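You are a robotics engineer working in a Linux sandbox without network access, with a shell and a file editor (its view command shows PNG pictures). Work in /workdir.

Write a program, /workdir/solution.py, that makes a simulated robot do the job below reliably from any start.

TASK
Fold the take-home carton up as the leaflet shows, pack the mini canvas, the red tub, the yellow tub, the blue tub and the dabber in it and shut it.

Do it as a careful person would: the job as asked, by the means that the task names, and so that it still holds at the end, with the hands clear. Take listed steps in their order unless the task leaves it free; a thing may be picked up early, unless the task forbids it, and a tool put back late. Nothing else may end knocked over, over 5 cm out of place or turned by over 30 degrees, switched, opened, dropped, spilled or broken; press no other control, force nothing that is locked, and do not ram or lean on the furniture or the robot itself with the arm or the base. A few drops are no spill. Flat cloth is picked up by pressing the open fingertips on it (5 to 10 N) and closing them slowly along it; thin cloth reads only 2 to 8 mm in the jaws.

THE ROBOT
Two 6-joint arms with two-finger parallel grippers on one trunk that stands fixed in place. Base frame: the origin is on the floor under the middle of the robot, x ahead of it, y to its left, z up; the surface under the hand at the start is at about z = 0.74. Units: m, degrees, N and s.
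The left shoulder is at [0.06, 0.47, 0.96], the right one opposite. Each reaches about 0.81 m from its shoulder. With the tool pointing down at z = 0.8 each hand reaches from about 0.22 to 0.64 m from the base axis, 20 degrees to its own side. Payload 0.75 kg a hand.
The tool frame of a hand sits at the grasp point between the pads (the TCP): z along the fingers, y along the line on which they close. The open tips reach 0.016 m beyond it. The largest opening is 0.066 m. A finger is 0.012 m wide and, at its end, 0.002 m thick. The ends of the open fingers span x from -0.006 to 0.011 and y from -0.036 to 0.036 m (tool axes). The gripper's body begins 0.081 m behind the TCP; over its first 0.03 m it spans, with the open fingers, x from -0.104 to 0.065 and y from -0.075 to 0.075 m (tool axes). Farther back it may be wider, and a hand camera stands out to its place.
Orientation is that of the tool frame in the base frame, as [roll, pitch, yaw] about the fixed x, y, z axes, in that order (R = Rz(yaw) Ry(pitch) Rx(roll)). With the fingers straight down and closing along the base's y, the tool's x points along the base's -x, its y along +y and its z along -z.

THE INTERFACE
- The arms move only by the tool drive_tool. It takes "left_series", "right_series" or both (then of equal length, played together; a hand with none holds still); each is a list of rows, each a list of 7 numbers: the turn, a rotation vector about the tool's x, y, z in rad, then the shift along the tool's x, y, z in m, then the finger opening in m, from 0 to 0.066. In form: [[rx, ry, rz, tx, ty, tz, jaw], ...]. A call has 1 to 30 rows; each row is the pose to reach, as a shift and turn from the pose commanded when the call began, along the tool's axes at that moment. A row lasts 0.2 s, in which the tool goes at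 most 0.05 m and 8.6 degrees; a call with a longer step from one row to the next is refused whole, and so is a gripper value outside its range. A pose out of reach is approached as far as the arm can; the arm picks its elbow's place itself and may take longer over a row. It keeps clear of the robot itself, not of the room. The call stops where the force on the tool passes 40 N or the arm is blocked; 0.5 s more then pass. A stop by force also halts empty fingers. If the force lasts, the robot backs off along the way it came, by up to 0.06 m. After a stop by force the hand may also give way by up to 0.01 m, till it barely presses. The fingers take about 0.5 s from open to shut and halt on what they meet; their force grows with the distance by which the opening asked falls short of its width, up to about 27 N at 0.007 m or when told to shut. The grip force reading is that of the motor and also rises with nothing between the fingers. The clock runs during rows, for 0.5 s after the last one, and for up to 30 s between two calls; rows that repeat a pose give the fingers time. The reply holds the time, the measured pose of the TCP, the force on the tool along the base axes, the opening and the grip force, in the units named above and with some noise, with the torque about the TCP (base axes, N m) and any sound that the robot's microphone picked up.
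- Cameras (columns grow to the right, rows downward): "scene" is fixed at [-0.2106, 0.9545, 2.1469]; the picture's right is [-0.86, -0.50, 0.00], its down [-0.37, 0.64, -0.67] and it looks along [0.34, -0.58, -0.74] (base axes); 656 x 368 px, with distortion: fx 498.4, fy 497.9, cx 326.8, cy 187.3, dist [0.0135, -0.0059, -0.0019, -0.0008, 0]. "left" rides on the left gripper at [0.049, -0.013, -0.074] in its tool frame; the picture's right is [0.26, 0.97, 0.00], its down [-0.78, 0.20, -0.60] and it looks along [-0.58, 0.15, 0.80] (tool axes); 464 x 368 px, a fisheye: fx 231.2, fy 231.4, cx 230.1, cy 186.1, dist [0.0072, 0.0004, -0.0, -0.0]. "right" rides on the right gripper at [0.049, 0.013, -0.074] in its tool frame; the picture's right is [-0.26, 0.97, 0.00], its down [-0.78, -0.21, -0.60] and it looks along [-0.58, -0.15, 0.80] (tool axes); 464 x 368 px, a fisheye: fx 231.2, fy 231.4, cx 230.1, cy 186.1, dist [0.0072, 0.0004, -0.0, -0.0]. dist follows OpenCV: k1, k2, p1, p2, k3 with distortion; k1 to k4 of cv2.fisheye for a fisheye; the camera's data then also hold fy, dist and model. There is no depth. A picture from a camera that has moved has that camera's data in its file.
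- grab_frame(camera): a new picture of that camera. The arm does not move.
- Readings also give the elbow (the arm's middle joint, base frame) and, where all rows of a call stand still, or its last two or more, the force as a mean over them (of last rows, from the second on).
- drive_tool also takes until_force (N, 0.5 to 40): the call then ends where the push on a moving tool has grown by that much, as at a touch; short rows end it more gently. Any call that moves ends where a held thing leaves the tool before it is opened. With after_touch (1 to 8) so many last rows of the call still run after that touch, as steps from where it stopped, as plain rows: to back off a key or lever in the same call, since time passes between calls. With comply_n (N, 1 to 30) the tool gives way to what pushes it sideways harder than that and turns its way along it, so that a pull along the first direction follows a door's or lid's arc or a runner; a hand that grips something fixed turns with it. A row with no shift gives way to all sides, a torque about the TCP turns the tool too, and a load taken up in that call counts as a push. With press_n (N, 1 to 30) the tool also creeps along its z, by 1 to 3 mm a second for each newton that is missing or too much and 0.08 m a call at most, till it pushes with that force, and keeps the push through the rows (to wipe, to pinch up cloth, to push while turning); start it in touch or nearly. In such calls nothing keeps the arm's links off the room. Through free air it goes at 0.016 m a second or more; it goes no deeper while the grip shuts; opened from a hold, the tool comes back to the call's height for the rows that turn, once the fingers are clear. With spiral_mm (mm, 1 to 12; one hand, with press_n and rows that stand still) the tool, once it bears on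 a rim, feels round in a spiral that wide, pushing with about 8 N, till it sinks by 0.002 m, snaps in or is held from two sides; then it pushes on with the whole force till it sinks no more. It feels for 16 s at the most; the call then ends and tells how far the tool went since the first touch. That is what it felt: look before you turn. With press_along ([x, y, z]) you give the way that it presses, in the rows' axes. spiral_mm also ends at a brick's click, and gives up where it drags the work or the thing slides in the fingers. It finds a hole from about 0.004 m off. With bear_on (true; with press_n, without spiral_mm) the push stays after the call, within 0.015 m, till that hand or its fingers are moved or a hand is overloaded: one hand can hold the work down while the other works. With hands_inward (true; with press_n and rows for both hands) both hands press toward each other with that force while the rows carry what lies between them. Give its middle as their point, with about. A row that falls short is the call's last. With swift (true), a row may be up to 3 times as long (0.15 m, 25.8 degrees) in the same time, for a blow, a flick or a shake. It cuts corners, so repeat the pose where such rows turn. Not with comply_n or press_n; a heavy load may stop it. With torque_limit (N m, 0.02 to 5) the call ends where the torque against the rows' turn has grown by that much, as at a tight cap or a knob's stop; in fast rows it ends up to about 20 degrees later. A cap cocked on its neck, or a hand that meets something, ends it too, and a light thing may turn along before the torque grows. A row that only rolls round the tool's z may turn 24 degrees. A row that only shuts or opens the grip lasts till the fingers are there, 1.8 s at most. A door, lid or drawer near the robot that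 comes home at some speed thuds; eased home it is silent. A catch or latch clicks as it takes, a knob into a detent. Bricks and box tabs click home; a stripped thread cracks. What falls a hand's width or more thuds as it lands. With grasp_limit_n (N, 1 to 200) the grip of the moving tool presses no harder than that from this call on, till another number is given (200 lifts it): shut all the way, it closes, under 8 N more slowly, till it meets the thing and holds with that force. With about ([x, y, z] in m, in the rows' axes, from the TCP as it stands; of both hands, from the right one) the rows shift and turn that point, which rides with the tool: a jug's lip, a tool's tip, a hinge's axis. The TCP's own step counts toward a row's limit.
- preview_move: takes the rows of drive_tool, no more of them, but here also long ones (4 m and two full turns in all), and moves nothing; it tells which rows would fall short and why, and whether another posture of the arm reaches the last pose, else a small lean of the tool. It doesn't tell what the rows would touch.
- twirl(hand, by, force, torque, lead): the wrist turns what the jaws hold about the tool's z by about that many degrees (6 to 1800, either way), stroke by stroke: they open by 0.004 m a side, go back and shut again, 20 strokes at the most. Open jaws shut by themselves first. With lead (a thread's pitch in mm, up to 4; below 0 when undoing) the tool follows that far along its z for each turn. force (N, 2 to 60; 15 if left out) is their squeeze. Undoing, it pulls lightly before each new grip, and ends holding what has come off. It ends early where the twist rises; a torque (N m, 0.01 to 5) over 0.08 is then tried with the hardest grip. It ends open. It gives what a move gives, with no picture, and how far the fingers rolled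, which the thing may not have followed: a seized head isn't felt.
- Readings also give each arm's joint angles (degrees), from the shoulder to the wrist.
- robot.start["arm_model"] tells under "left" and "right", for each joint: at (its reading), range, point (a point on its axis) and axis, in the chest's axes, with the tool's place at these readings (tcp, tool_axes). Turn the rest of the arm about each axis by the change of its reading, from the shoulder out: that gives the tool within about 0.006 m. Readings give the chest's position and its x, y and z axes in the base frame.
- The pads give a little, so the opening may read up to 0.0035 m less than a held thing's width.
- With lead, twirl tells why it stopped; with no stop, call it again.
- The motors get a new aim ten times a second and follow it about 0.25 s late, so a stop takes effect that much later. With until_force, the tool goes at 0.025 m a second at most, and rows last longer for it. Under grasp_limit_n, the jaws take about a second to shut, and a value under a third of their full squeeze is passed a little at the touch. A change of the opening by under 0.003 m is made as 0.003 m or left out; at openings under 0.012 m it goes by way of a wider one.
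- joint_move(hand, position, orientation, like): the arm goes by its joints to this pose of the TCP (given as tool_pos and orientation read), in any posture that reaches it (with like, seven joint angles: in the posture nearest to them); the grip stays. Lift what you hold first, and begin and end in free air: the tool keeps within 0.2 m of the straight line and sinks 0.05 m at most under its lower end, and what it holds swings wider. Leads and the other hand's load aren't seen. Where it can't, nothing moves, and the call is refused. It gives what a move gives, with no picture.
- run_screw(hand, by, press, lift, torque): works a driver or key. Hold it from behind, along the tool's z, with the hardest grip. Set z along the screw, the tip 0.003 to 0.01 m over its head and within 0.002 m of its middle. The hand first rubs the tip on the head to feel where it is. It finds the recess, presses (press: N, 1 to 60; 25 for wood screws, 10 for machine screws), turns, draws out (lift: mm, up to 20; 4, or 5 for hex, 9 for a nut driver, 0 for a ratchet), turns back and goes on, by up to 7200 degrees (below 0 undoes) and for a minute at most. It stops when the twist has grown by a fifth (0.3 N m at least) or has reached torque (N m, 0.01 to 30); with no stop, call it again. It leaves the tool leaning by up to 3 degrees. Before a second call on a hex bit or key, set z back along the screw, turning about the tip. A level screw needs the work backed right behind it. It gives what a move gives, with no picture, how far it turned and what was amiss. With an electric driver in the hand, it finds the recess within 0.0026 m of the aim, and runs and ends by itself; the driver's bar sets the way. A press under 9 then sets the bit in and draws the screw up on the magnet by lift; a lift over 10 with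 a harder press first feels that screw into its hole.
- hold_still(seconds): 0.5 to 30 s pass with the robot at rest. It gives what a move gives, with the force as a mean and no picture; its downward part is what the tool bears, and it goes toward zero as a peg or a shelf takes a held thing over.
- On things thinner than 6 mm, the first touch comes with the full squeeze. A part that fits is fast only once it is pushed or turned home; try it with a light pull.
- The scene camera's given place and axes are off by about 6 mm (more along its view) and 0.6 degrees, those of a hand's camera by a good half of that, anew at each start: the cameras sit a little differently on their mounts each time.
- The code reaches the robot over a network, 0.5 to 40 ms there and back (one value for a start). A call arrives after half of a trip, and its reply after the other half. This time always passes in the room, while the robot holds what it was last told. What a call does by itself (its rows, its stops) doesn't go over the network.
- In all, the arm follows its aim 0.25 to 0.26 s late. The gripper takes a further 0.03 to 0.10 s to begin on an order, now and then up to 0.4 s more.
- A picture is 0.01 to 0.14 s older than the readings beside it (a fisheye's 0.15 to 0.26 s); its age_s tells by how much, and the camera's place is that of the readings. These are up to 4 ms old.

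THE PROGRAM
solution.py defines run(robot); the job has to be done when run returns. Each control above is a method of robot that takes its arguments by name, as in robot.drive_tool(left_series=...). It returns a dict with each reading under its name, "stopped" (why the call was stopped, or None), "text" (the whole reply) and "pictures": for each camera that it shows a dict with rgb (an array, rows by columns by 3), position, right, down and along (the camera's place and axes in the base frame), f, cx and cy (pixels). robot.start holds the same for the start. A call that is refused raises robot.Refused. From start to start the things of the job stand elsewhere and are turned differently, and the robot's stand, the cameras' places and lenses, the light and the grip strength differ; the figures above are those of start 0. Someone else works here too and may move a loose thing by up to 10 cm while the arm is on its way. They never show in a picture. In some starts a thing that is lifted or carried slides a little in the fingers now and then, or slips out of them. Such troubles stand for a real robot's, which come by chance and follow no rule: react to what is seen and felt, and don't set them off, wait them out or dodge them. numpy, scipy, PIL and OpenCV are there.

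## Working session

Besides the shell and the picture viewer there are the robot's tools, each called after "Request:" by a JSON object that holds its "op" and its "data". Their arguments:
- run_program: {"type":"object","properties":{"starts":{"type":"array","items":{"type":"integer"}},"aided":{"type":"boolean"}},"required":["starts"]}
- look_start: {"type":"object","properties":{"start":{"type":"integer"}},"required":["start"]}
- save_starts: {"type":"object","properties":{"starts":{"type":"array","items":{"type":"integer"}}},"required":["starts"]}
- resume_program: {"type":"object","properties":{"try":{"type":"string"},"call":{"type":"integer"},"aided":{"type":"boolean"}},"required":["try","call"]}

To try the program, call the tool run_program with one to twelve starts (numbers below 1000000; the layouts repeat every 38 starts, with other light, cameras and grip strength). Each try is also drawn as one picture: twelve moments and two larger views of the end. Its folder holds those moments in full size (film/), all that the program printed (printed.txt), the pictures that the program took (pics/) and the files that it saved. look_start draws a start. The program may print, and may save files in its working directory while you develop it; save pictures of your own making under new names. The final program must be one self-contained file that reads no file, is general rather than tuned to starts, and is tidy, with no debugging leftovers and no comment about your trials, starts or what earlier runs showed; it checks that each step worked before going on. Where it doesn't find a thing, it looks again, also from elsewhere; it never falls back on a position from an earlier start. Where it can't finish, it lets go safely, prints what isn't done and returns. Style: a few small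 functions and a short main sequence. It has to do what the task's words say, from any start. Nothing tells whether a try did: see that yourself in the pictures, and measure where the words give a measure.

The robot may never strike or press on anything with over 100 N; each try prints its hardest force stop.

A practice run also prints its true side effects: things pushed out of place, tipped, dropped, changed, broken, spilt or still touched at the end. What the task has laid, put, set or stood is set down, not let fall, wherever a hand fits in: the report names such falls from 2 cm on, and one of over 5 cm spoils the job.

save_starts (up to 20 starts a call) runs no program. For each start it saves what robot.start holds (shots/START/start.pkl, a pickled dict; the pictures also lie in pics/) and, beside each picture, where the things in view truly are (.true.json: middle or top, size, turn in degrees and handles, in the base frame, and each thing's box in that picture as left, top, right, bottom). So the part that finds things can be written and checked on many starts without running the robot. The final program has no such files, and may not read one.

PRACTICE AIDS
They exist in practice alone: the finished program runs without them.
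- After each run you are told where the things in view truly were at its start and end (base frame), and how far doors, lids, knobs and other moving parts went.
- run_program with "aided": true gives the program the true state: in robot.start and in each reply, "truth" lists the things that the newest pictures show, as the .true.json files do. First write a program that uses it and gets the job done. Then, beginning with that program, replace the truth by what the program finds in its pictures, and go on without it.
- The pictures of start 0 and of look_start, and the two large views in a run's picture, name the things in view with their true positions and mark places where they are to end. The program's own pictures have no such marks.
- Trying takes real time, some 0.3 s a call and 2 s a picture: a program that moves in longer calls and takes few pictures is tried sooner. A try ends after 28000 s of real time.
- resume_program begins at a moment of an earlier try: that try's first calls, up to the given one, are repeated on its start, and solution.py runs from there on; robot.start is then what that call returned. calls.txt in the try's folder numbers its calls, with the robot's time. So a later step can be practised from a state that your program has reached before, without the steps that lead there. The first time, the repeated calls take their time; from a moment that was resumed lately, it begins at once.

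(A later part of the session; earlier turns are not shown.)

```bash
cd /workdir && cat dev/rig2.py dev/lab1.py dev/j1.py
```

```text
def finger_outline(gap):
    pts, tan = [], []
    for s in (-1, 1):
        d = np.linspace(2, 50, 20); pts.append(np.c_[-1.18 - .346 * d, s * (gap * 500 + .03 + .092 * d), 16 - d]); tan.append(np.tile([-.346 * s, .092, -s], (20, 1)))
        k = np.linspace(.2, .8, 6); pts.append(np.c_[-1.18 + 9.75 * k, s * (gap * 500 + .03) + 0 * k, 16 + 0 * k]); tan.append(np.tile([-s, 0, 0], (6, 1)))
        d = np.linspace(2, 35, 20); pts.append(np.c_[8.57 + .209 * d, s * (gap * 500 + 2.2 + .406 * d), 16 - d]); tan.append(np.tile([-.209 * s, -.406, s], (20, 1)))
    return np.vstack(pts) / 1000, np.vstack(tan)
def fit_mount(c, M0, gap):
    p, t3 = finger_outline(gap); x = np.zeros(6); prior = np.array([.0035] * 3 + [.005] * 3)
    M = lambda x: pose(Rot.from_rotvec(x[3:]).as_matrix() @ M0[:3, :3], M0[:3, 3] + x[:3])
    for W in [25, 15, 8, 4, 3, 2]:
        uv = c.project(p, M(x)); t = c.project(p + t3 * 1e-4, M(x)) - uv; t /= np.linalg.norm(t, axis=1)[:, None]; n = -np.c_[t[:, 1], -t[:, 0]]
        g = cv2.GaussianBlur(np.minimum(c.rgb.max(2), 255 if W < 5 else 110).astype(np.float32), (0, 0), 0.7)
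        s = np.arange(-W - 1, W + 1.01, .5); q = (uv[:, None] + n[:, None] * s[None, :, None]).astype(np.float32)
        pr = cv2.remap(g, q[..., 0], q[..., 1], cv2.INTER_LINEAR); e0 = np.clip(pr[:, 2:] - pr[:, :-2], 0, None); e = e0 * (pr[:, 1:-1] < 170); s = s[1:-1]
        j = (e * np.exp(-.5 * (s / W) ** 2)).argmax(1); w = (e0 * (abs(np.arange(len(s)) - j[:, None]) <= 3)) ** 2
        tgt = uv + n * ((w * s).sum(1) / (w.sum(1) + 1e-9))[:, None]; ok = e.max(1) > 5
        f = lambda x: ((c.project(p, M(x)) - tgt) * n).sum(1)
        for _ in range(6):
            r = f(x); J = np.stack([(f(x + 1e-5 * e) - r) / 1e-5 for e in np.eye(6)], 1)
            sg = max(.5, W / 4); w = ok / (1 + (r / sg) ** 2) / sg ** 2
            x = x - np.linalg.solve(J.T @ (J * w[:, None]) + np.diag(prior ** -2), J.T @ (w * r) + x / prior ** 2)
    return M(x)

STIFFNESS = np.radians([58, 175, 150, 60, 37, 10])
FRICTION = np.array([.2, .85, .5, .6, .35, .75])
SAG = np.array([0, -.25, .1, 0, 0, 0])
OPEN = 0.066

def between(A, B, t):
    return turned(A, turn_between(A, B) * t, (B - A)[:3, 3] * t)

class Upset(Exception):
    """A step did not go as planned."""

class Arm:
    """One arm's readings and commands."""
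    def __init__(s, name, reply):
        s.name = name; s.take(reply)
        s.jaw = OPEN; s.restart()
    def take(s, r):
        h = s.name
        s.read = pose(Rot.from_euler('xyz', r[h + '_orientation'], degrees=True).as_matrix(), r[h + '_tool_pos'])
        s.q = joints_of(h, r); s.force = np.array(r[h + '_wrist_force']); s.gap = r[h + '_finger_gap']; s.grip = r[h + '_grasp_force']
    def restart(s):
        s.command = s.goal = s.read; s.aimed = s.q; s.slack = np.zeros(6); s.trim = np.zeros(6); s.push = np.zeros(3)
    def catch_up(s, share=1., most=2):
        """Adds to the next commands what the arm has fallen short by."""
        J = Belief.arm_jacobian(s.name, s.q)[:, :6] * np.array([.1, .1, .1, 1, 1, 1])[:, None]
        short = np.degrees(np.linalg.solve(J.T @ J + 1e-4 * np.eye(6), J.T @ np.r_[.1 * turn_between(s.read, s.goal), (s.goal - s.read)[:3, 3]]))
        s.trim += np.clip(share * short, -most, most); s.aimed = s.aimed - short
    def order(s, T, push):
        """The pose to command so that the soft arm comes to T while it pushes with this force."""
        q = solve(s.name, T, s.aimed)[0]
        s.slack = np.clip(s.slack + (q - s.aimed) / 0.3, -1, 1); s.aimed = q; s.goal = T; s.push = push
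        J = Belief.arm_jacobian(s.name, q)[:, :6]
        e = J @ np.radians(s.slack * FRICTION + SAG + s.trim + J[3:].T @ push / STIFFNESS)
        return turned(T, e[:3], e[3:])

class Rig:
    def __init__(s, robot):
        s.robot = robot; s.arm = {h: Arm(h, robot.start) for h in HANDS}; s.last = robot.start; s.belief = None
        s.mount = {}
        for h, a in s.arm.items():
            cam = Cam(robot.start['pictures'][h]); s.mount[h] = fit_mount(cam, inv(a.read) @ cam.T, a.gap)
    def take(s, reply):
        s.last = reply
        for h, a in s.arm.items():
            q, F = a.q, a.force; a.take(reply); moved = abs(a.q - q).max(); load = np.linalg.norm(a.force - F) * (moved > 0.15)
            sd = np.radians(abs(a.q - q) * .006 + np.array([.05, .05, .07, .2, .2, .2]) * (min(moved / 3, 1) + load / 15))
            if s.belief: s.belief.loosen(Belief.ARM[h], [*sd, *[min(moved, 30) * 2e-5] * 3])
    def tool(s, h): return s.belief.true_tool(h, s.arm[h].read, s.arm[h].q)
    def wanted(s, h): return s.belief.true_tool(h, s.arm[h].goal, s.arm[h].aimed)
    def as_read(s, h, T, like):
        return s.belief.true_tool(h, T, solve(h, T, like)[0], sign=-1)
    def drive(s, plans, step=0.03, turn=7., **options):
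        """plans: for each hand a list of (true pose, opening, push), of equal lengths; passes through them in even rows."""
        knots = {h: [(s.arm[h].goal, s.arm[h].jaw, s.arm[h].push)] + [(s.as_read(h, T, s.arm[h].aimed), j, np.array(f, float)) for T, j, f in P] for h, P in plans.items()}
        rows = {h: [] for h in plans}
        for k in range(len(next(iter(plans.values())))):
            ends = {h: P[k:k + 2] for h, P in knots.items()}
            n = max(max(np.linalg.norm((b[0] - a[0])[:3, 3]) / step, np.degrees(np.linalg.norm(turn_between(a[0], b[0]))) / turn) for a, b in ends.values())
            n = max(1, int(np.ceil(n)))
            for t in np.arange(1, n + 1) / n:
                for h, (a, b) in ends.items():
                    rows[h].append((s.arm[h].order(between(a[0], b[0], t), a[2] + (b[2] - a[2]) * t), a[1] + (b[1] - a[1]) * t))
        s.send(rows, **options)
    def send(s, rows, **options):
        limit = 3 if options.get('swift') else 1; even = {h: [] for h in rows}
        for k in range(len(next(iter(rows.values())))):
            ends = {h: (r[k - 1][0] if k else s.arm[h].command, *r[k]) for h, r in rows.items()}
            n = int(max(max(np.linalg.norm((b - a)[:3, 3]) / .049, np.linalg.norm(turn_between(a, b)) / .148) for a, b, _ in ends.values()) / limit) + 1
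            for h, (a, b, jaw) in ends.items(): even[h] += [(between(a, b, (i + 1) / n), jaw) for i in range(n)]
        for k in range(0, len(next(iter(even.values()))), 30):
            series = {}
            for h, r in even.items():
                a = s.arm[h]; local = [(inv(a.command) @ T, jaw) for T, jaw in r[k:k + 30]]
                series[h + '_series'] = [[float(v) for v in (*Rot.from_matrix(D[:3, :3]).as_rotvec(), *D[:3, 3], np.clip(jaw, 0, OPEN))] for D, jaw in local]
                a.command, a.jaw = r[k:k + 30][-1]
            s.take(s.robot.drive_tool(**series, **options))
            if s.last['stopped']:
                for h, a in s.arm.items():
                    if h in rows or np.linalg.norm(a.force) < 12 < np.linalg.norm(a.push): a.restart()
                raise Upset(s.last['stopped'])
    def travel(s, goals, jaws=None):
        """Up, across and down through free air."""
        for h in HANDS:
            near = h not in goals and any(room(h, s.wanted(h), [], [balls(k, T)]) < 25 for k, T in goals.items())
            if near and not s.arm[h].push.any(): goals = {**goals, h: PARK[h]}
        starts = {h: s.wanted(h) for h in goals}; card = np.einsum('nij,nj->ni', s.belief.frames()[E_PANEL, :3], np.c_[E_POINT, np.ones(len(E_POINT))])
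        def above(h, T):
            line = np.linspace(apply(starts[h], TIP), apply(goals[h], TIP), 12); near = np.linalg.norm(card[:, None, :2] - line[:, :2], axis=2).min(1) < 0.07
            return raised(T, max(0, card[near, 2].max(initial=0.795) + 0.035 - apply(T, TIP)[2]) * 1000)
        far = any(np.linalg.norm((T - starts[h])[:2, 3]) > 0.02 or np.linalg.norm(turn_between(T, starts[h])) > 0.6 for h, T in goals.items())
        s.swing(*([{h: above(h, T) for h, T in poses.items()} for poses in (starts, goals)] if far else []), goals, jaws=jaws)
    def go(s, h, T=None, jaw=None, push=(0, 0, 0), **options):
        return s.drive({h: [(s.wanted(h) if T is None else T, s.arm[h].jaw if jaw is None else jaw, push)]}, **options)
    def swing(s, *stops, jaws=None):
        """Quick moves through free air, turning as the joints would."""
        plans = {h: [] for h in stops[0]}; last = {h: s.wanted(h) for h in plans}
        for k, goals in enumerate(stops):
            ends = {h: (last[h], T, solve(h, last[h])[0], solve(h, T)[0]) for h, T in goals.items()}; last = goals
            n = int(np.ceil(max(max(abs(q1 - q0).max() / 18, np.linalg.norm((B - A)[:3, 3]) / .07, np.linalg.norm(turn_between(A, B)) / .3) for A, B, q0, q1 in ends.values()) - 0.05))
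            for h, (A, B, q0, q1) in ends.items():
                s.arm[h].trim[:] = 0; jaw = (jaws or {}).get(h, s.arm[h].jaw) if k or len(stops) == 1 else s.arm[h].jaw
                plans[h] += [(pose((chain(h, q0 + (q1 - q0) * t)[0] if t < 1 else B)[:3, :3], (A + (B - A) * t)[:3, 3]), jaw, (0, 0, 0)) for t in np.arange(1, n + 1) / max(n, 1)]
        if any(plans.values()): s.drive(plans, step=.1, turn=22, swift=True)
    def settle(s, goals, within=0.001, tries=2):
        """Brings hands that are in free air exactly to these poses."""
        for _ in range(tries):
            plans = {}
            for h, T in goals.items():
                a = s.arm[h]; now = s.tool(h)
                if np.linalg.norm(apply(T, TIP) - apply(now, TIP)) < within and np.linalg.norm(turn_between(now, T)) < 15 * within: continue
                a.catch_up(); plans[h] = [(T, a.jaw, a.push)]
            if not plans: return
            s.drive(plans)
    def look(s, h):
        time.sleep(0.25)
        reply = s.robot.grab_frame(camera=h); pic = reply['pictures'][h]; a = s.arm[h]
        if h + '_tool_pos' in reply: s.take(reply)
        share, found = s.belief.update(pic, h, a.read, a.q, s.mount[h])
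        if found > 0.5: s.belief.accept()
        return pic, share, found

TIP = np.array([0.0037, 0, 0.016])
def tip(side=0, gap=0.): return TIP + [0, side * gap / 2, 0]
import builtins, pickle
np.set_printoptions(suppress=True,linewidth=200)
SIM=globals().get('SIM')
if not SIM:
    _LOG=open('log.txt','w')
    def print(*a): builtins.print(*a,file=_LOG); _LOG.flush()
NICE={'left side':'sideL','right side':'sideR','left front ear':'fearL','right front ear':'fearR','left back ear':'bearL','right back ear':'bearR','front wall':'front','wall top':'top','inner wall':'inner','back wall':'back','lid':'lid','lid flap':'flap','left lid wing':'wingL','right lid wing':'wingR'}
class Lab(Rig):
    def __init__(s,robot):
        s.truth={}; s.log=[]; s.moves=[]; s.fresh=set(); super().__init__(robot); s.note(robot.start)
        t=s.truth['carton']; s.belief=Belief(pose(rot(Z,t['yaw']),[*t['centre'][:2],TABLE_Z])); s.aid()
    def note(s,r):
        if r.get('truth'): s.fresh=set()
        for t in r.get('truth') or []:
            n=t['name'].replace('take-home ','').replace('carton ',''); n=NICE.get(n,n); s.truth[n]=t; s.fresh.add(n)
    def take(s,r):
        super().take(r); s.note(r)
        extra=[l for l in r['text'].split('\n') if l and not l.startswith(('left_','right_','clock','chest','stops so far','left joints','right joints'))]
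        if extra or r['stopped']:
            m=' '.join(extra or [r['stopped']]).replace(', approached as far as the arm can','').replace('(the readings are from after the stop)','').replace('the commanded pose is now the measured one','')[:150]; key=''.join(c for c in m if c.isalpha())
            if key!=s.__dict__.get('moan'): print('   !!',s.robot.n,m)
            s.moan=key
    def aid(s,sd=1.):
        """Takes the carton's place and angles from the truth."""
        B=s.belief
        if 'carton' in s.fresh:
            t=s.truth['carton']; B.C0=pose(rot(Z,t['yaw']),[*t['centre'][:2],TABLE_Z]); k=np.radians(t['tilt']+.15)
            for i,d in enumerate([k,k,.006,.0005,.0005,k*.08]): B.reset(i,0,d)
        for n in HINGES:
            if n in s.fresh: B.expect(n,s.truth[n]['now'],sd)
    def see(s,h,tag='',aid=True):
        if aid and not SIM: s.note(s.robot.grab_frame(camera=h)) if False else None
        if aid: s.aid()
        before=pickle.dumps(s.belief); pic,share,found=s.look(h); a=s.arm[h]
        if aid and found>.5: pass
        if not SIM: s.log.append(dict(tag=tag,cam=h,pic=pic,read=a.read,q=a.q,mount=s.mount[h],truth={n:s.truth[n] for n in s.fresh},belief=before,n=s.robot.n)); pickle.dump(s.log.pop(),open('log.pkl','ab'))
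        J=Belief.arm_jacobian(h,a.q); e=J@s.belief.x[Belief.ARM[h]]
        msg=f' see {h} {tag} {found:.2f} err {np.degrees(e[:3]).round(1)} {(e[3:]*1000).round(1)}'
        if SIM: msg+=f' off by {((apply(inv(s.belief.carton())@s.tool(h),TIP)-apply(inv(SIM.body("base"))@SIM.body(h),TIP))*1000).round(1)}'
        print(msg)
    def pick(s,*opts):
        s.rng=s.__dict__.get('rng') or np.random.default_rng(int(s.mount['left'][0,3]*1e7)); return [o[s.rng.integers(len(o))] for o in opts]
    def snap(s,cam,tag=''):
        r=s.robot.grab_frame(camera=cam); s.note(r)
        if not SIM: s.log.append(dict(tag=tag,cam=cam,pic=r['pictures'][cam],truth={n:s.truth[n] for n in s.fresh},n=s.robot.n,**(dict(read=s.arm[cam].read,q=s.arm[cam].q,mount=s.mount[cam]) if cam in HANDS else {}))); pickle.dump(s.log.pop(),open('log.pkl','ab'))
    def state(s,tag,*hands,view=None):
        t=s.truth['carton']; C=pose(rot(Z,t['yaw']),[*t['centre'][:2],TABLE_Z]); out=f"#{s.robot.n} {tag} t={s.last['clock']:.1f}"
        said=s.__dict__.setdefault('said',{})
        for h in hands:
            a=s.arm[h]
            if h!=hands[0]: out+=f' | hold {np.linalg.norm(a.force):.0f}'; continue
            out+=f" | {h[0]} {(apply(inv(C)@s.tool(h),TIP)*1000).round(0)} e{(C[:3,:3].T@(a.read-a.goal)[:3,3]*1000).round(0)} F{(C[:3,:3].T@a.force).round(0)} gap {a.gap*1000:.1f}/{a.grip:.0f}"
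        out+=' | '+' '.join(f"{n}={s.truth[n]['now']:.0f}" for n in HINGES if n in s.fresh and abs(s.truth[n]['now']-said.get(n,0))>1.6)+f" | {t['centre']} {t['yaw']} {t['tilt']}"
        said.update({n:s.truth[n]['now'] for n in HINGES if n in s.fresh and abs(s.truth[n]['now']-said.get(n,0))>1.6})
        print(out.replace('. ',' ').replace('.]',']').replace('  ',' ').replace('[ ','['))
        if SIM:
            print('      ',' '.join(w for w in SIM.touch().split() if not (len(hands)>1 and w.startswith(hands[1][0]+':') and ('>base' in w or '>lid' in w))),*[f'q{h[0]}{s.arm[h].q.round(0).astype(int).tolist()}' for h in hands if abs(s.arm[h].q[4])<15 or s.arm[h].q[1]>64 or abs(s.arm[h].q[[3,5]]).max()>165],SIM.hits or ''); SIM.hits={}
            if view is not False and not OPT.get('noview'): SIM.view(**{**VIEW,**OPT.get('view',{}),**(view or {})},tag=tag)
VIEW=dict(az=-100,el=15,width=.45)
class Counted:
    """Counts calls and keeps the rig's state before each, for resuming."""
    def __init__(s,robot,n=0): s._r=robot; s.n=n; s.start=robot.start; s.Refused=robot.Refused; s.rig=None; s.states={}
    def keep(s):
        if s.rig: s.states[s.n]=pickle.dumps(_plain(s.rig))
    def save(s): pickle.dump(s.states,open('states.pkl','wb'))
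    def __getattr__(s,name):
        def call(**kw):
            s.n+=1; return getattr(s._r,name)(**kw)
        return call
def _plain(g):
    d={k:v for k,v in g.__dict__.items() if k not in('robot','log','arm','belief','last')}
    d['last']={k:v for k,v in g.last.items() if k!='pictures'}; d['arm']={h:a.__dict__ for h,a in g.arm.items()}
    d['belief']={k:v for k,v in g.belief.__dict__.items() if k not in('debug','fit')}
    return d
Belief.__reduce__=lambda s:(dict,([(k,v) for k,v in s.__dict__.items() if k not in('debug','fit')],))
def _revive(cls,d): o=cls.__new__(cls); o.__dict__.update(d); return o
def mark(g,tag):
    g.robot.keep(); print(f'== mark {g.robot.n} {tag}')
    if not SIM: g.robot.save()
def run(robot):
    st=globals().get('RESUME'); r=Counted(robot,st[0] if st else 0)
    if st and st[1]:
        d=pickle.loads(st[1]); g=_revive(Lab,d); g.arm={h:_revive(Arm,a) for h,a in d['arm'].items()}; g.belief=_revive(Belief,d['belief']); g.robot=r; g.log=[]
    elif st:
        g=Lab.__new__(Lab); g.truth={}; g.log=[]; g.fresh=set(); g.robot=r; g.arm={h:Arm(h,robot.start) for h in HANDS}; g.last=robot.start; g.mount={h:np.array(m) for h,m in st[2].items()}
        g.note(r.grab_frame(camera='scene')); g.belief=Belief(np.eye(4)); g.aid()
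    else: g=Lab(r)
    r.rig=g
    try: main(g)
    except Exception:
        import traceback; print(traceback.format_exc())
    mark(g,'end'); return g
def retreat(rig):
    """Lets go and lifts both hands after a step has gone wrong."""
    for _ in range(3):
        try:
            jaw = {h: max(a.jaw, 0.025 * (a.gap > 0.0015)) for h, a in rig.arm.items()}
            for a in rig.arm.values(): a.restart()
            return rig.drive({h: [(raised(rig.tool(h), mm), jaw[h], STILL) for mm in (0, 0, 15, max(15, 1000 * (0.87 - rig.tool(h)[2, 3])))] for h in HANDS})
        except Upset: pass

def place(g, spot, tol=.02):
    for _ in range(2):
        C = g.belief.carton()
        if np.hypot(*(C[:2, 3] - spot)) < tol and abs(C[1, 0]) < .12: break
        (carry if max(g.belief.angles()[n] for n in ('sideL', 'sideR')) > 55 else slide)(g, pose(np.eye(3), [*spot, TABLE_Z])); g.aid(); mark(g, 'placed')

#                hand, along, (holder's along, inside), top
FLAPS = dict(sideR=('right', [-60, -40], ([40, 20, 60, 0], 91), 148), sideL=('right', [-40, -60, -20], ([40, 20, 60, 0], 91), 148),
             wingR=('left', [255, 270, 235], ([180, 200, 160], 100), 168), wingL=('left', [255, 270, 235], ([180, 200, 160], 100), 168),
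             flap=('left', [0, -30, 30], ([0, -20, 20], 145), 168))

def start_flap(g, name):
    f, sh = g.pick((4.5, 6.5), (.2, .7))
    if name == 'sideR': tip_up(g, name, 'sideL', 'right', [-30, -50, -10], (name, [75, 55], -16), 37, sh, f)
    if name == 'sideL': rock(g, name, 'sideR', 'right', [-55, -35], (name, [75, 55], -16))
    if name == 'wingL': tip_up(g, name, 'wingR', 'left', [270, 250, 290], (name, [185, 200], -14), 37, sh, f)
    if name == 'wingR': rock(g, name, 'wingL', 'left', [275, 255], (name, [185, 200], -14))
    if name == 'flap': rock(g, name, 'wingL', 'right', [210, 230], (name, [0, 20, -20], -18), 35, 0)

def stand(g, name, tried):
    hand, alongs, hold, top = FLAPS[name]; angle = g.belief.angles()[name]
    if angle < 2.5 and tried % 4 < 3: start_flap(g, name)
    elif angle < 38: scoop(g, name, hand, alongs, (name, hold[0], hold[1] + 12))
    else: lay(g, name, hand, alongs, top, (name, *hold))

def main(g):
    A = lambda n: g.belief.angles()[n]
    def do(tag, done, op, at, tries=3, tol=.025):
        for k in range(tries):
            if done() or tag in g.done: break
            try: place(g, at, tol); op(k)
            except Upset as why: print('UPSET', tag, why); retreat(g); g.snap('right'); g.aid(); g.snap('left')
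            g.aid(); mark(g, tag)
        assert done() or tag in g.done, tag
        g.done.add(tag); print('DONE', tag, g.last['clock'])
        if OPT.get('upto') == tag: raise KeyboardInterrupt
    TRAY, LID, SHUT = (.40, -.09), (.385, -.17), (.385, -.08)
    try:
        if not hasattr(g, 'done'): 
            g.done = set()
            for x, y, z in ((.28, .2, 1.02), (.32, .40, .98)):
                g.swing({h: pose(aim(-Z, Y), [x, y * k, z]) for h, k in (('left', 1), ('right', -1))}); time.sleep(.3)
                for c in HANDS if SIM else (*HANDS, 'scene'): g.snap(c, 'survey')
            g.swing(PARK)
        if A('inner') < 75:
            for n in ('sideR', 'sideL'): do(n, lambda: A(n) > 80, lambda k: stand(g, n, k), TRAY, 8, .018)
            for n in ('fearR', 'fearL', 'bearR', 'bearL'): do(n, lambda: A(n) > 65, lambda k: fold_ear(g, n, 'right' if n[0] == 'f' else 'left'), TRAY)
            do('lip', lambda: A('front') > 6, lambda k: rock(g, 'front', 'sideL', 'left', [45, 20], ('front', [0, 20, -20], -22), 38, .4), TRAY)
            OPT['log'] = 1
            do('front', lambda: A('inner') > 75 and A('top') > 78, lambda k: roll_front(g, 'right'), (.41, -.10), 3, .03)
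        OPT['log'] = OPT.get('wl', 0)
        for n in ('wingL', 'wingR', 'flap'): do(n, lambda: A(n) > 76, lambda k: stand(g, n, k), LID, 8)
        OPT['log'] = 1
        do('back', lambda: A('back') > 30, lambda k: raise_back(g, lift_lid(g)), SHUT, 2)
        shut(g); mark(g, 'shut')
        g.robot.hold_still(seconds=3); g.swing(PARK); SIM or g.snap('scene'); g.snap('left'); g.snap('right'); g.state('end', 'left')
    except KeyboardInterrupt: pass
```

```bash
cd /workdir && sed -n 1,215p dev/act11.py
```

```text
BULK = np.array([(0, y, -92, 23) for y in (-56, -28, 0, 28, 56)] + [(-76, 0, -120, 33), (-35, 0, -120, 33), (42, -10, -88, 24), (42, 10, -88, 24), (0, 0, -160, 36), (0, 0, -200, 40)]) / 1000
CREASE_MOMENT = 170.
PARK = {h: pose(aim(-Z, Y), [0.33, 0.33 * k, 0.93]) for h, k in (('left', 1), ('right', -1))}
STILL = np.zeros(3)
SPAN = dict(side=48.5, front=48.2, top=6.8, inner=44.6, back=48., lid=183.2, wing=40.6, flap=38.7)

def other(h): return HANDS[h == 'left']
def raised(T, mm): return pose(T[:3, :3], T[:3, 3] + Z * mm / 1000)
def rest_after(angle): return 0.6 * (angle - 14)
def moment(angle, rest=0.): return CREASE_MOMENT * np.clip((angle - rest) / (14 + max(rest, 0) / 1.5), 0, 1)
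def way(angle): return np.exp(1j * np.radians(angle))

def reach_of(rig, name):
    """The length in mm and the slope of the line from a crease to the free edge that it carries."""
    angles = rig.belief.angles(); chain = ['front', 'top', 'inner']
    chain = chain[chain.index(name):] if name in chain else [name]
    end = sum(SPAN[n.rstrip('LR')] * np.exp(1j * np.radians(a)) for n, a in zip(chain, np.cumsum([angles[n] for n in chain])))
    return abs(end), np.angle(end, deg=True)

def comfort(h, poses):
    """How many degrees the arm has left to its nearest limit on its way through these poses."""
    q = np.unwrap([solve(h, T)[0] for T in poses], period=360, axis=0).T
    return np.min([70 - q[1], (q[2] - 25) / 2, q[4] - 12, 126 - q[4], (175 - abs(q[3])) / 2, (175 - abs(q[5])) / 2])

def balls(h, T):
    """Spheres (centre, radius) that cover a gripper and its forearm."""
    elbow, wrist = chain(h, solve(h, T)[0])[1][2:4]
    return np.vstack([apply(T, BULK[:, :3]), np.linspace(elbow, wrist, 6)[:-1]]), np.r_[BULK[:, 3], [0.04] * 5]

def room(h, T, panels=(), beside=()):
    """The least distance in mm from an arm to the table, the robot's stand, the carton and the other arm."""
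    c, r = balls(h, T); gaps = [c[:, 2] - TABLE_Z, np.hypot(np.clip(c[:, 0] - 0.175, 0, 1), np.clip(c[:, 2] - 0.825, 0, 1))]
    for F, (m, k) in zip(panels, itertools.cycle(HULLS)):
        p = apply(inv(F), c); gaps.append(np.hypot(np.clip((p[:, :2] @ m.T - k).max(1), 0, None), p[:, 2]))
    gaps += [(np.linalg.norm(c[:, None] - c2, axis=2) - r2).min(1) - 0.015 for c2, r2 in beside]
    return 1000 * (np.min(gaps, 0) - r).min()

class Stance:
    """A hand astride a crease. Places are in mm: x outward from the crease, y along it, z up from the parent panel."""
    yaw = 0.
    def __init__(s, rig, hand, name, along, lean, tilt, side):
        s.rig, s.hand, s.name, s.along, s.lean, s.tilt, s.side = rig, hand, name, along, lean, tilt, side
    def locate(s, panels=None):
        parent, point, axis, _ = PANELS[s.name]; out = np.cross(Z, axis)
        F = (s.rig.belief.frames() if panels is None else panels)[NAMES.index(parent)]
        s.frame = F @ pose(np.column_stack([out, np.cross(Z, out), Z]), point + abs(axis) * s.along / 1000 + Z * CARD / 2)
        return s
    def axes(s, tilt=0.): return rot(Z, -np.clip(s.lean, -s.yaw, s.yaw)) @ rot(Y, -s.tilt - tilt) @ rot(X, s.lean) @ aim(-Z, s.side * X)
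    def row(s, finger, x, z, gap, tilt=0., push=STILL, y=0., jaw=None):
        """Puts the inner (-1) or outer (1) fingertip at a place; tilt leans the wrist inward."""
        R = s.axes(tilt); corner = TIP + [-0.0049 * np.clip(R[2, 0] * 12, -1, 1), finger * s.side * gap / 2000, 0]
        return s.frame @ pose(R, np.array([x, y, z]) / 1000 - R @ corner), max(0, gap if jaw is None else jaw) / 1000, s.frame[:3, :3] @ push
    def bulge(s, finger, toward, depth, tilt=0.):
        """How far the finger's last stretch stands out from its tip in a direction."""
        R = s.axes(tilt); foot = 3.7 - 4.9 * np.clip(R[2, 0] * 12, -1, 1)
        hull = [(x - foot, finger * s.side * y, -d) for d in (0, depth) for x in (-1.2 - .346 * d, 8.6 + .209 * d) for y in (.092 * d, 2.2 + .406 * d)]
        return (hull @ R.T @ toward).max()
    def look(s, tag=''):
        s.rig.see(s.hand, tag); s.locate(); return reach_of(s.rig, s.name)[1]
    def approach(s, row, height=40):
        s.rig.travel({s.hand: raised(row[0], height)}, {s.hand: row[1]})
    def enter(s, row):
        s.rig.drive({s.hand: [row]}); s.rig.settle({s.hand: row[0]}, 0.002, 1)

def some(rows, n=6): return [rows[k][0] for k in np.unique(np.linspace(0, len(rows) - 1, n).round().astype(int))]

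def choose(rig, name, path, hand, alongs, tilts=(0,), leans=(-30, -18, -8, 8, 18, 30), beside=(), cost=0.12, later=None):
    """The stance in which this path leaves the arm the most play; earlier tilts and places are preferred."""
    panels = rig.belief.frames(); best = -np.inf, None; beside = [balls(other(hand), T) for T in beside]
    hurdles = [rig.belief.carton() @ F for F in fold({**rig.belief.angles(), **(later or {})}).values()]
    for along, tilt, lean, side in itertools.product(alongs, tilts, leans, (1, -1)):
        stance = Stance(rig, hand, name, along, lean, tilt, side).locate(panels); poses = some(path(stance))
        price = cost * abs(lean) + min(2, 20 * cost) * tilts.index(tilt) + abs(along - alongs[0]) / 20 + abs(solve(hand, poses[0])[0] - rig.arm[hand].q).max() / 100
        play = comfort(hand, poses); score = min(15, play, 4 * play - 9) - price
        if score > best[0]: score = min(score, *(room(hand, T, hurdles, beside) / 2 - price for T in poses))
        if score > best[0]: best = score, stance
    best[1].score = best[0]
    st = best[1]; print(f' stance {name} {st.hand} along {st.along} lean {st.lean} tilt {st.tilt} side {st.side} score {best[0]:.1f} comfort {comfort(hand, some(path(st))):.0f} room {min(room(hand, T, hurdles, beside) for T in some(path(st))):.0f}', *([[round(room(hand, T, *k)) for T in some(path(st))] for k in ((), (hurdles,), ((), beside))] + [solve(hand, T)[0].round().astype(int).tolist() for T in some(path(st), 2)] if best[0] < 0 else [])) #dev
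    return best[1]

def rim(length, angle):
    """The outer corner of a flap's free edge."""
    return np.array([length * cosd(angle) + 1.4 * sind(angle), length * sind(angle) - 1.4 - 1.4 * cosd(angle)])

def pair(rig, name, path, hand, alongs, hold, hold_tilts=(0, 15, -15, 30, -30, 42, -42), later=None, **ranges):
    """Stances for the working hand and for the one that holds the carton down; hold is a crease, places along it and a distance inside it."""
    inside = hold[2] if callable(hold[2]) else lambda st: hold[2]
    spot = lambda st: [st.row(1, -inside(st), 0, 0)]
    holding = lambda beside: choose(rig, hold[0], spot, other(hand), hold[1], hold_tilts, (-42, -30, -15, 0, 15, 30, 42), beside, 0.03, later)
    holder = holding(())
    for _ in range(2):
        worker = choose(rig, name, path, hand, alongs, beside=some(spot(holder)), **ranges); holder = holding(some(path(worker)))
        if worker.score > 5: break
    if OPT.get('score'): raise Scored(worker.score, holder.score) #dev
    return worker, Holder(holder, inside(holder))
class Scored(Exception): pass #dev

def bear(rig, rows, reading):
    """Presses the way that these rows push till each arm's force reading is about that."""
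    force = {h: max(2, np.linalg.norm(rig.arm[h].push)) for h in rows}
    for _ in range(4):
        more = {h: np.clip(0.6 * (reading - np.linalg.norm(rig.arm[h].force)), -3, min(7, 22 - force[h])) for h in rows}
        if max(map(abs, more.values())) < 1.5: break
        force = {h: force[h] + more[h] for h in rows}
        rig.drive({h: [(*row[:2], force[h] * unit(row[2]))] for h, row in rows.items()})
    print('  bears', *[f'{force[h]:.1f} reads {rig.arm[h].force.round(0)}' for h in rows]) #dev
    return force

class Holder:
    """One hand's fingertips, pressing the carton down on the table."""
    def __init__(s, stance, inside):
        s.stance, s.rig, s.hand, s.inside = stance, stance.rig, stance.hand, inside
        s.stance.approach(s.row(), 70); s.stance.look('hold')
        s.rig.drive({s.hand: [s.row(35), s.row(8), s.row(0, 4)]}, grasp_limit_n=200)
        s.force = bear(s.rig, {s.hand: s.row(0, 1)}, 27)[s.hand]
    def row(s, height=0., force=0., push=STILL): return s.stance.row(1, -s.inside, height, 0)[:2] + (-force * Z - 0.55 * push * [1, 1, 0],)
    def lift(s): s.rig.drive({s.hand: [s.row(0, 2), s.row(10), s.row(70)]})
    def work(s, rows, every=99, tag='', **options):
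        """Drives the other hand under load, a few rows at a time, and braces the carton against it."""
        hand = other(s.hand); arm = s.rig.arm[hand]
        every = min(every, OPT.get('every', 99)) #dev
        for k in range(0, len(rows), every):
            if k and np.linalg.norm(arm.force) < 22: arm.catch_up(0.7, 3)
            s.rig.drive({hand: rows[k:k + every], s.hand: [s.row(0, s.force, r[2]) for r in rows[k:k + every]]}, **options)
            if OPT.get('log'): s.rig.snap(hand); s.rig.state(tag, hand, s.hand) #dev
        arm.trim[:] = 0

def steps(start, end, size): return np.linspace(start, end, int(abs(end - start) / size) + 2)

def moved(move, row, push=STILL): return move @ row[0], row[1], move[:3, :3] @ row[2] + push

def slide(rig, target):
    """Puts a fingertip into each of the flat blank's two notches and takes it over the table between them."""
    def row(st, across, height, squeeze=0., press=0.):
        return st.row(0, np.interp(across, [104, 121], [55, 63]), height, 0, y=-st.end * (across - 121), push=np.array([0, st.end * squeeze, -press]))
    move = target @ inv(rig.belief.carton()); st, beside = {}, ()
    for hand, end in (('left', 1), ('right', -1)):
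        path = lambda s: [moved(m, s.row(0, 60, 0, 0)) for m in (np.eye(4), move)]
        st[hand] = choose(rig, 'back', path, hand, [121 * end], (0, -12 * end, -24 * end, -34 * end), (-30, -15, 0, 15, 30), beside, 0.08)
        st[hand].end, beside = end, some(path(st[hand]))
    if OPT.get('score'): raise Scored(*[s.score for s in st.values()]) #dev
    rig.travel({h: row(s, 121, 50)[0] for h, s in st.items()}, dict.fromkeys(HANDS, 0))
    for s in st.values(): s.look('slide')
    move = target @ inv(rig.belief.carton())
    rig.drive({h: [row(s, 121, 10)] for h, s in st.items()}, grasp_limit_n=200); rig.settle({h: row(s, 121, 10)[0] for h, s in st.items()}, 0.003, 1)
    rig.drive({h: [row(s, 121, -2.8, 0, 1), row(s, 112, -2.8, 1, 2), row(s, 104, -2.8, 2, 2)] for h, s in st.items()})
    drag = {h: unit((move @ rig.wanted(h) - rig.wanted(h))[:3, 3]) for h in st}
    rig.drive({h: [moved(move, row(s, 104, -2.8, 2, 2), drag[h])] for h, s in st.items()}, step=0.012, turn=2.5)
    if SIM: rig.snap('left'); rig.state('moved', 'left'); rig.state('moved', 'right') #dev
    rig.drive({h: [moved(move, row(s, *at)) for at in ((108, -1), (116, 4), (116, 50))] for h, s in st.items()})
    st['left'].look('slid')
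    rig.state(f'slid to {target[:2, 3]}', 'left') #dev

def grip_row(st, radius, angle, gap=0., clear=0.):
    p = (radius + clear) * way(angle); return st.row(0, p.real, p.imag - 1.4, gap, angle - 90)

def carry(rig, target):
    """Takes the carton by a standing wall and draws it over the table."""
    def path(st):
        angle = rig.belief.angles()[st.name]; move = target @ inv(rig.belief.carton()); held = grip_row(st, 26, angle)
        lifted = lambda m: moved(pose(np.eye(3), 0.003 * Z) @ m, held)
        return [grip_row(st, 26, angle, 30)], [held] * 2, [lifted(np.eye(4)), lifted(move), moved(move, held)], [moved(move, grip_row(st, 26, angle, 30, c)) for c in (0, 50)]
    walls = [n for n in ('sideL', 'sideR') if rig.belief.angles()[n] > 55]
    st = max((choose(rig, n, lambda s: sum(path(s), []), h, [along], cost=0.05) for n in walls for h, along in (('right', 20), ('left', 45))), key=lambda s: s.score)
    if OPT.get('score'): raise Scored(st.score) #dev
    st.approach(path(st)[0][0]); st.look('carry'); first, grip, over, off = path(st); st.enter(first[0])
    rig.drive({st.hand: grip}, grasp_limit_n=16); rig.drive({st.hand: over}, step=0.015, turn=3); rig.drive({st.hand: off}); st.look('carried')
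    rig.state(f'carried to {target[:2, 3]}', st.hand) #dev

def swung(rig, name, row, angle, share=1., held=None):
    """A row carried round a crease that lies on the table; the hand turns about its fingertip by a share of the angle."""
    C = rig.belief.carton(); point, axis = apply(C, PANELS[name][1]), C[:3, :3] @ PANELS[name][2]; held = apply(row[0], TIP) if held is None else held
    turn, part = rot(axis, angle), rot(axis, angle * share)
    return pose(part @ row[0][:3, :3], point + turn @ (held - point) + part @ (row[0][:3, 3] - held)), row[1], turn @ row[2]

def scoop_row(st, length, start, angle, inward=0., down=0., back=0., lift=0.):
    """The outer finger's pad against a flap's cut edge, the tip a little below it."""
    overlap = max(min(13, rim(length, max(0, start))[1] + 2.8), np.interp(angle, [42, 72], [0, 13])); x, z = rim(length, max(0, angle))
    return st.row(1, x + back + overlap * np.tan(np.radians(max(-12, angle - 90))), z - overlap + lift, 62, push=np.array([-inward, 0, -down]))

def tip_up(rig, name, edge, hand, alongs, hold, top=36, share=.5, force=5.):
    """Holds a flap flat and lifts the blank's opposite edge by friction, which starts that flap's crease."""
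    length, start = reach_of(rig, edge); arm = rig.arm[hand]
    def arc(st, angles, push):
        row = scoop_row(st, length, start, start, push)
        return [swung(rig, name, row, -a, share, apply(row[0], TIP + [0, st.side * 0.031, 0])) for a in angles]
    st, holder = pair(rig, edge, lambda s: arc(s, (0, top / 2, top), 0), hand, alongs, hold, tilts=(-7,), leans=(-16, -8, 0, 8, 16), cost=0.8)
    at = lambda *a, **k: scoop_row(st, length, start, start, *a, **k)
    st.approach(at(back=5, lift=5)); start = st.look('tip')
    st.enter(at(back=6, lift=5)); start = st.look('low'); st.enter(at(back=5, lift=4))
    holder.work([at(0, 1, 4), at(0, 2, -1), at(force + 1, 2), at(force + 1, 2)]); push = force + 1
    msg = f'TIP {name} lean {st.lean} F{force} sh{share} g{arm.grip}' #dev
    for angles in np.array_split(np.r_[0, .5, 1, 2, np.arange(4, top + 1, 4)], 3):
        push += np.clip(0.8 * (force - arm.grip), -2, 2.5); holder.work(arc(st, angles, push))
        rig.snap(hand); msg += f" [{angles[-1]:.0f}: {rig.truth[name]['now']} g{arm.grip}]" #dev
        if arm.grip < 1: break
    else: holder.work(arc(st, np.linspace(top - 6, 8, 4), .7 * push))
    holder.work([(raised(rig.wanted(hand), 3 if k else 0) + pose(np.zeros((3, 3)), st.frame[:3, 0] * 0.012) - np.diag([0, 0, 0, 1]), arm.jaw, STILL) for k in (0, 1)])
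    holder.lift(); rig.drive({hand: [at(back=8, lift=45)]}); st.look('tipped')
    print(msg, '->', rig.truth[name]['now'], rig.truth['carton']['centre'], rig.truth['carton']['yaw']) #dev

def rock(rig, name, handle, hand, alongs, hold, top=38, share=1.):
    """Holds a panel flat and tips the rest of the carton up by a standing flap, which starts that panel's crease."""
    def path(st):
        angle = rig.belief.angles()[handle]; held = grip_row(st, 24, angle)
        arc = lambda *angles: [swung(rig, name, held, -a, share) for a in angles]
        return [grip_row(st, 24, angle, 30)], [held] * 2, arc(*np.linspace(5, top, 6), top * .7, top * .35), arc(4, 0) + [grip_row(st, 24, angle, 30), grip_row(st, 24, angle, 30, 50)]
    st, holder = pair(rig, handle, lambda s: sum(path(s), []), hand, alongs, hold, leans=(-30, -18, -8, 8, 18, 30), hold_tilts=(0, -15, 15))
    st.approach(path(st)[0][0]); st.look('rock'); first, grip, up, down = path(st); st.enter(first[0])
    holder.work(grip, grasp_limit_n=12, tag='grip'); holder.work(up, 99, 'rock'); holder.lift()
    rig.drive({st.hand: down}); st.look('rocked')
    rig.state('rocked', st.hand) #dev

def scoop(rig, name, hand, alongs, hold):
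    """Gets under a started flap's edge and stands it up."""
```

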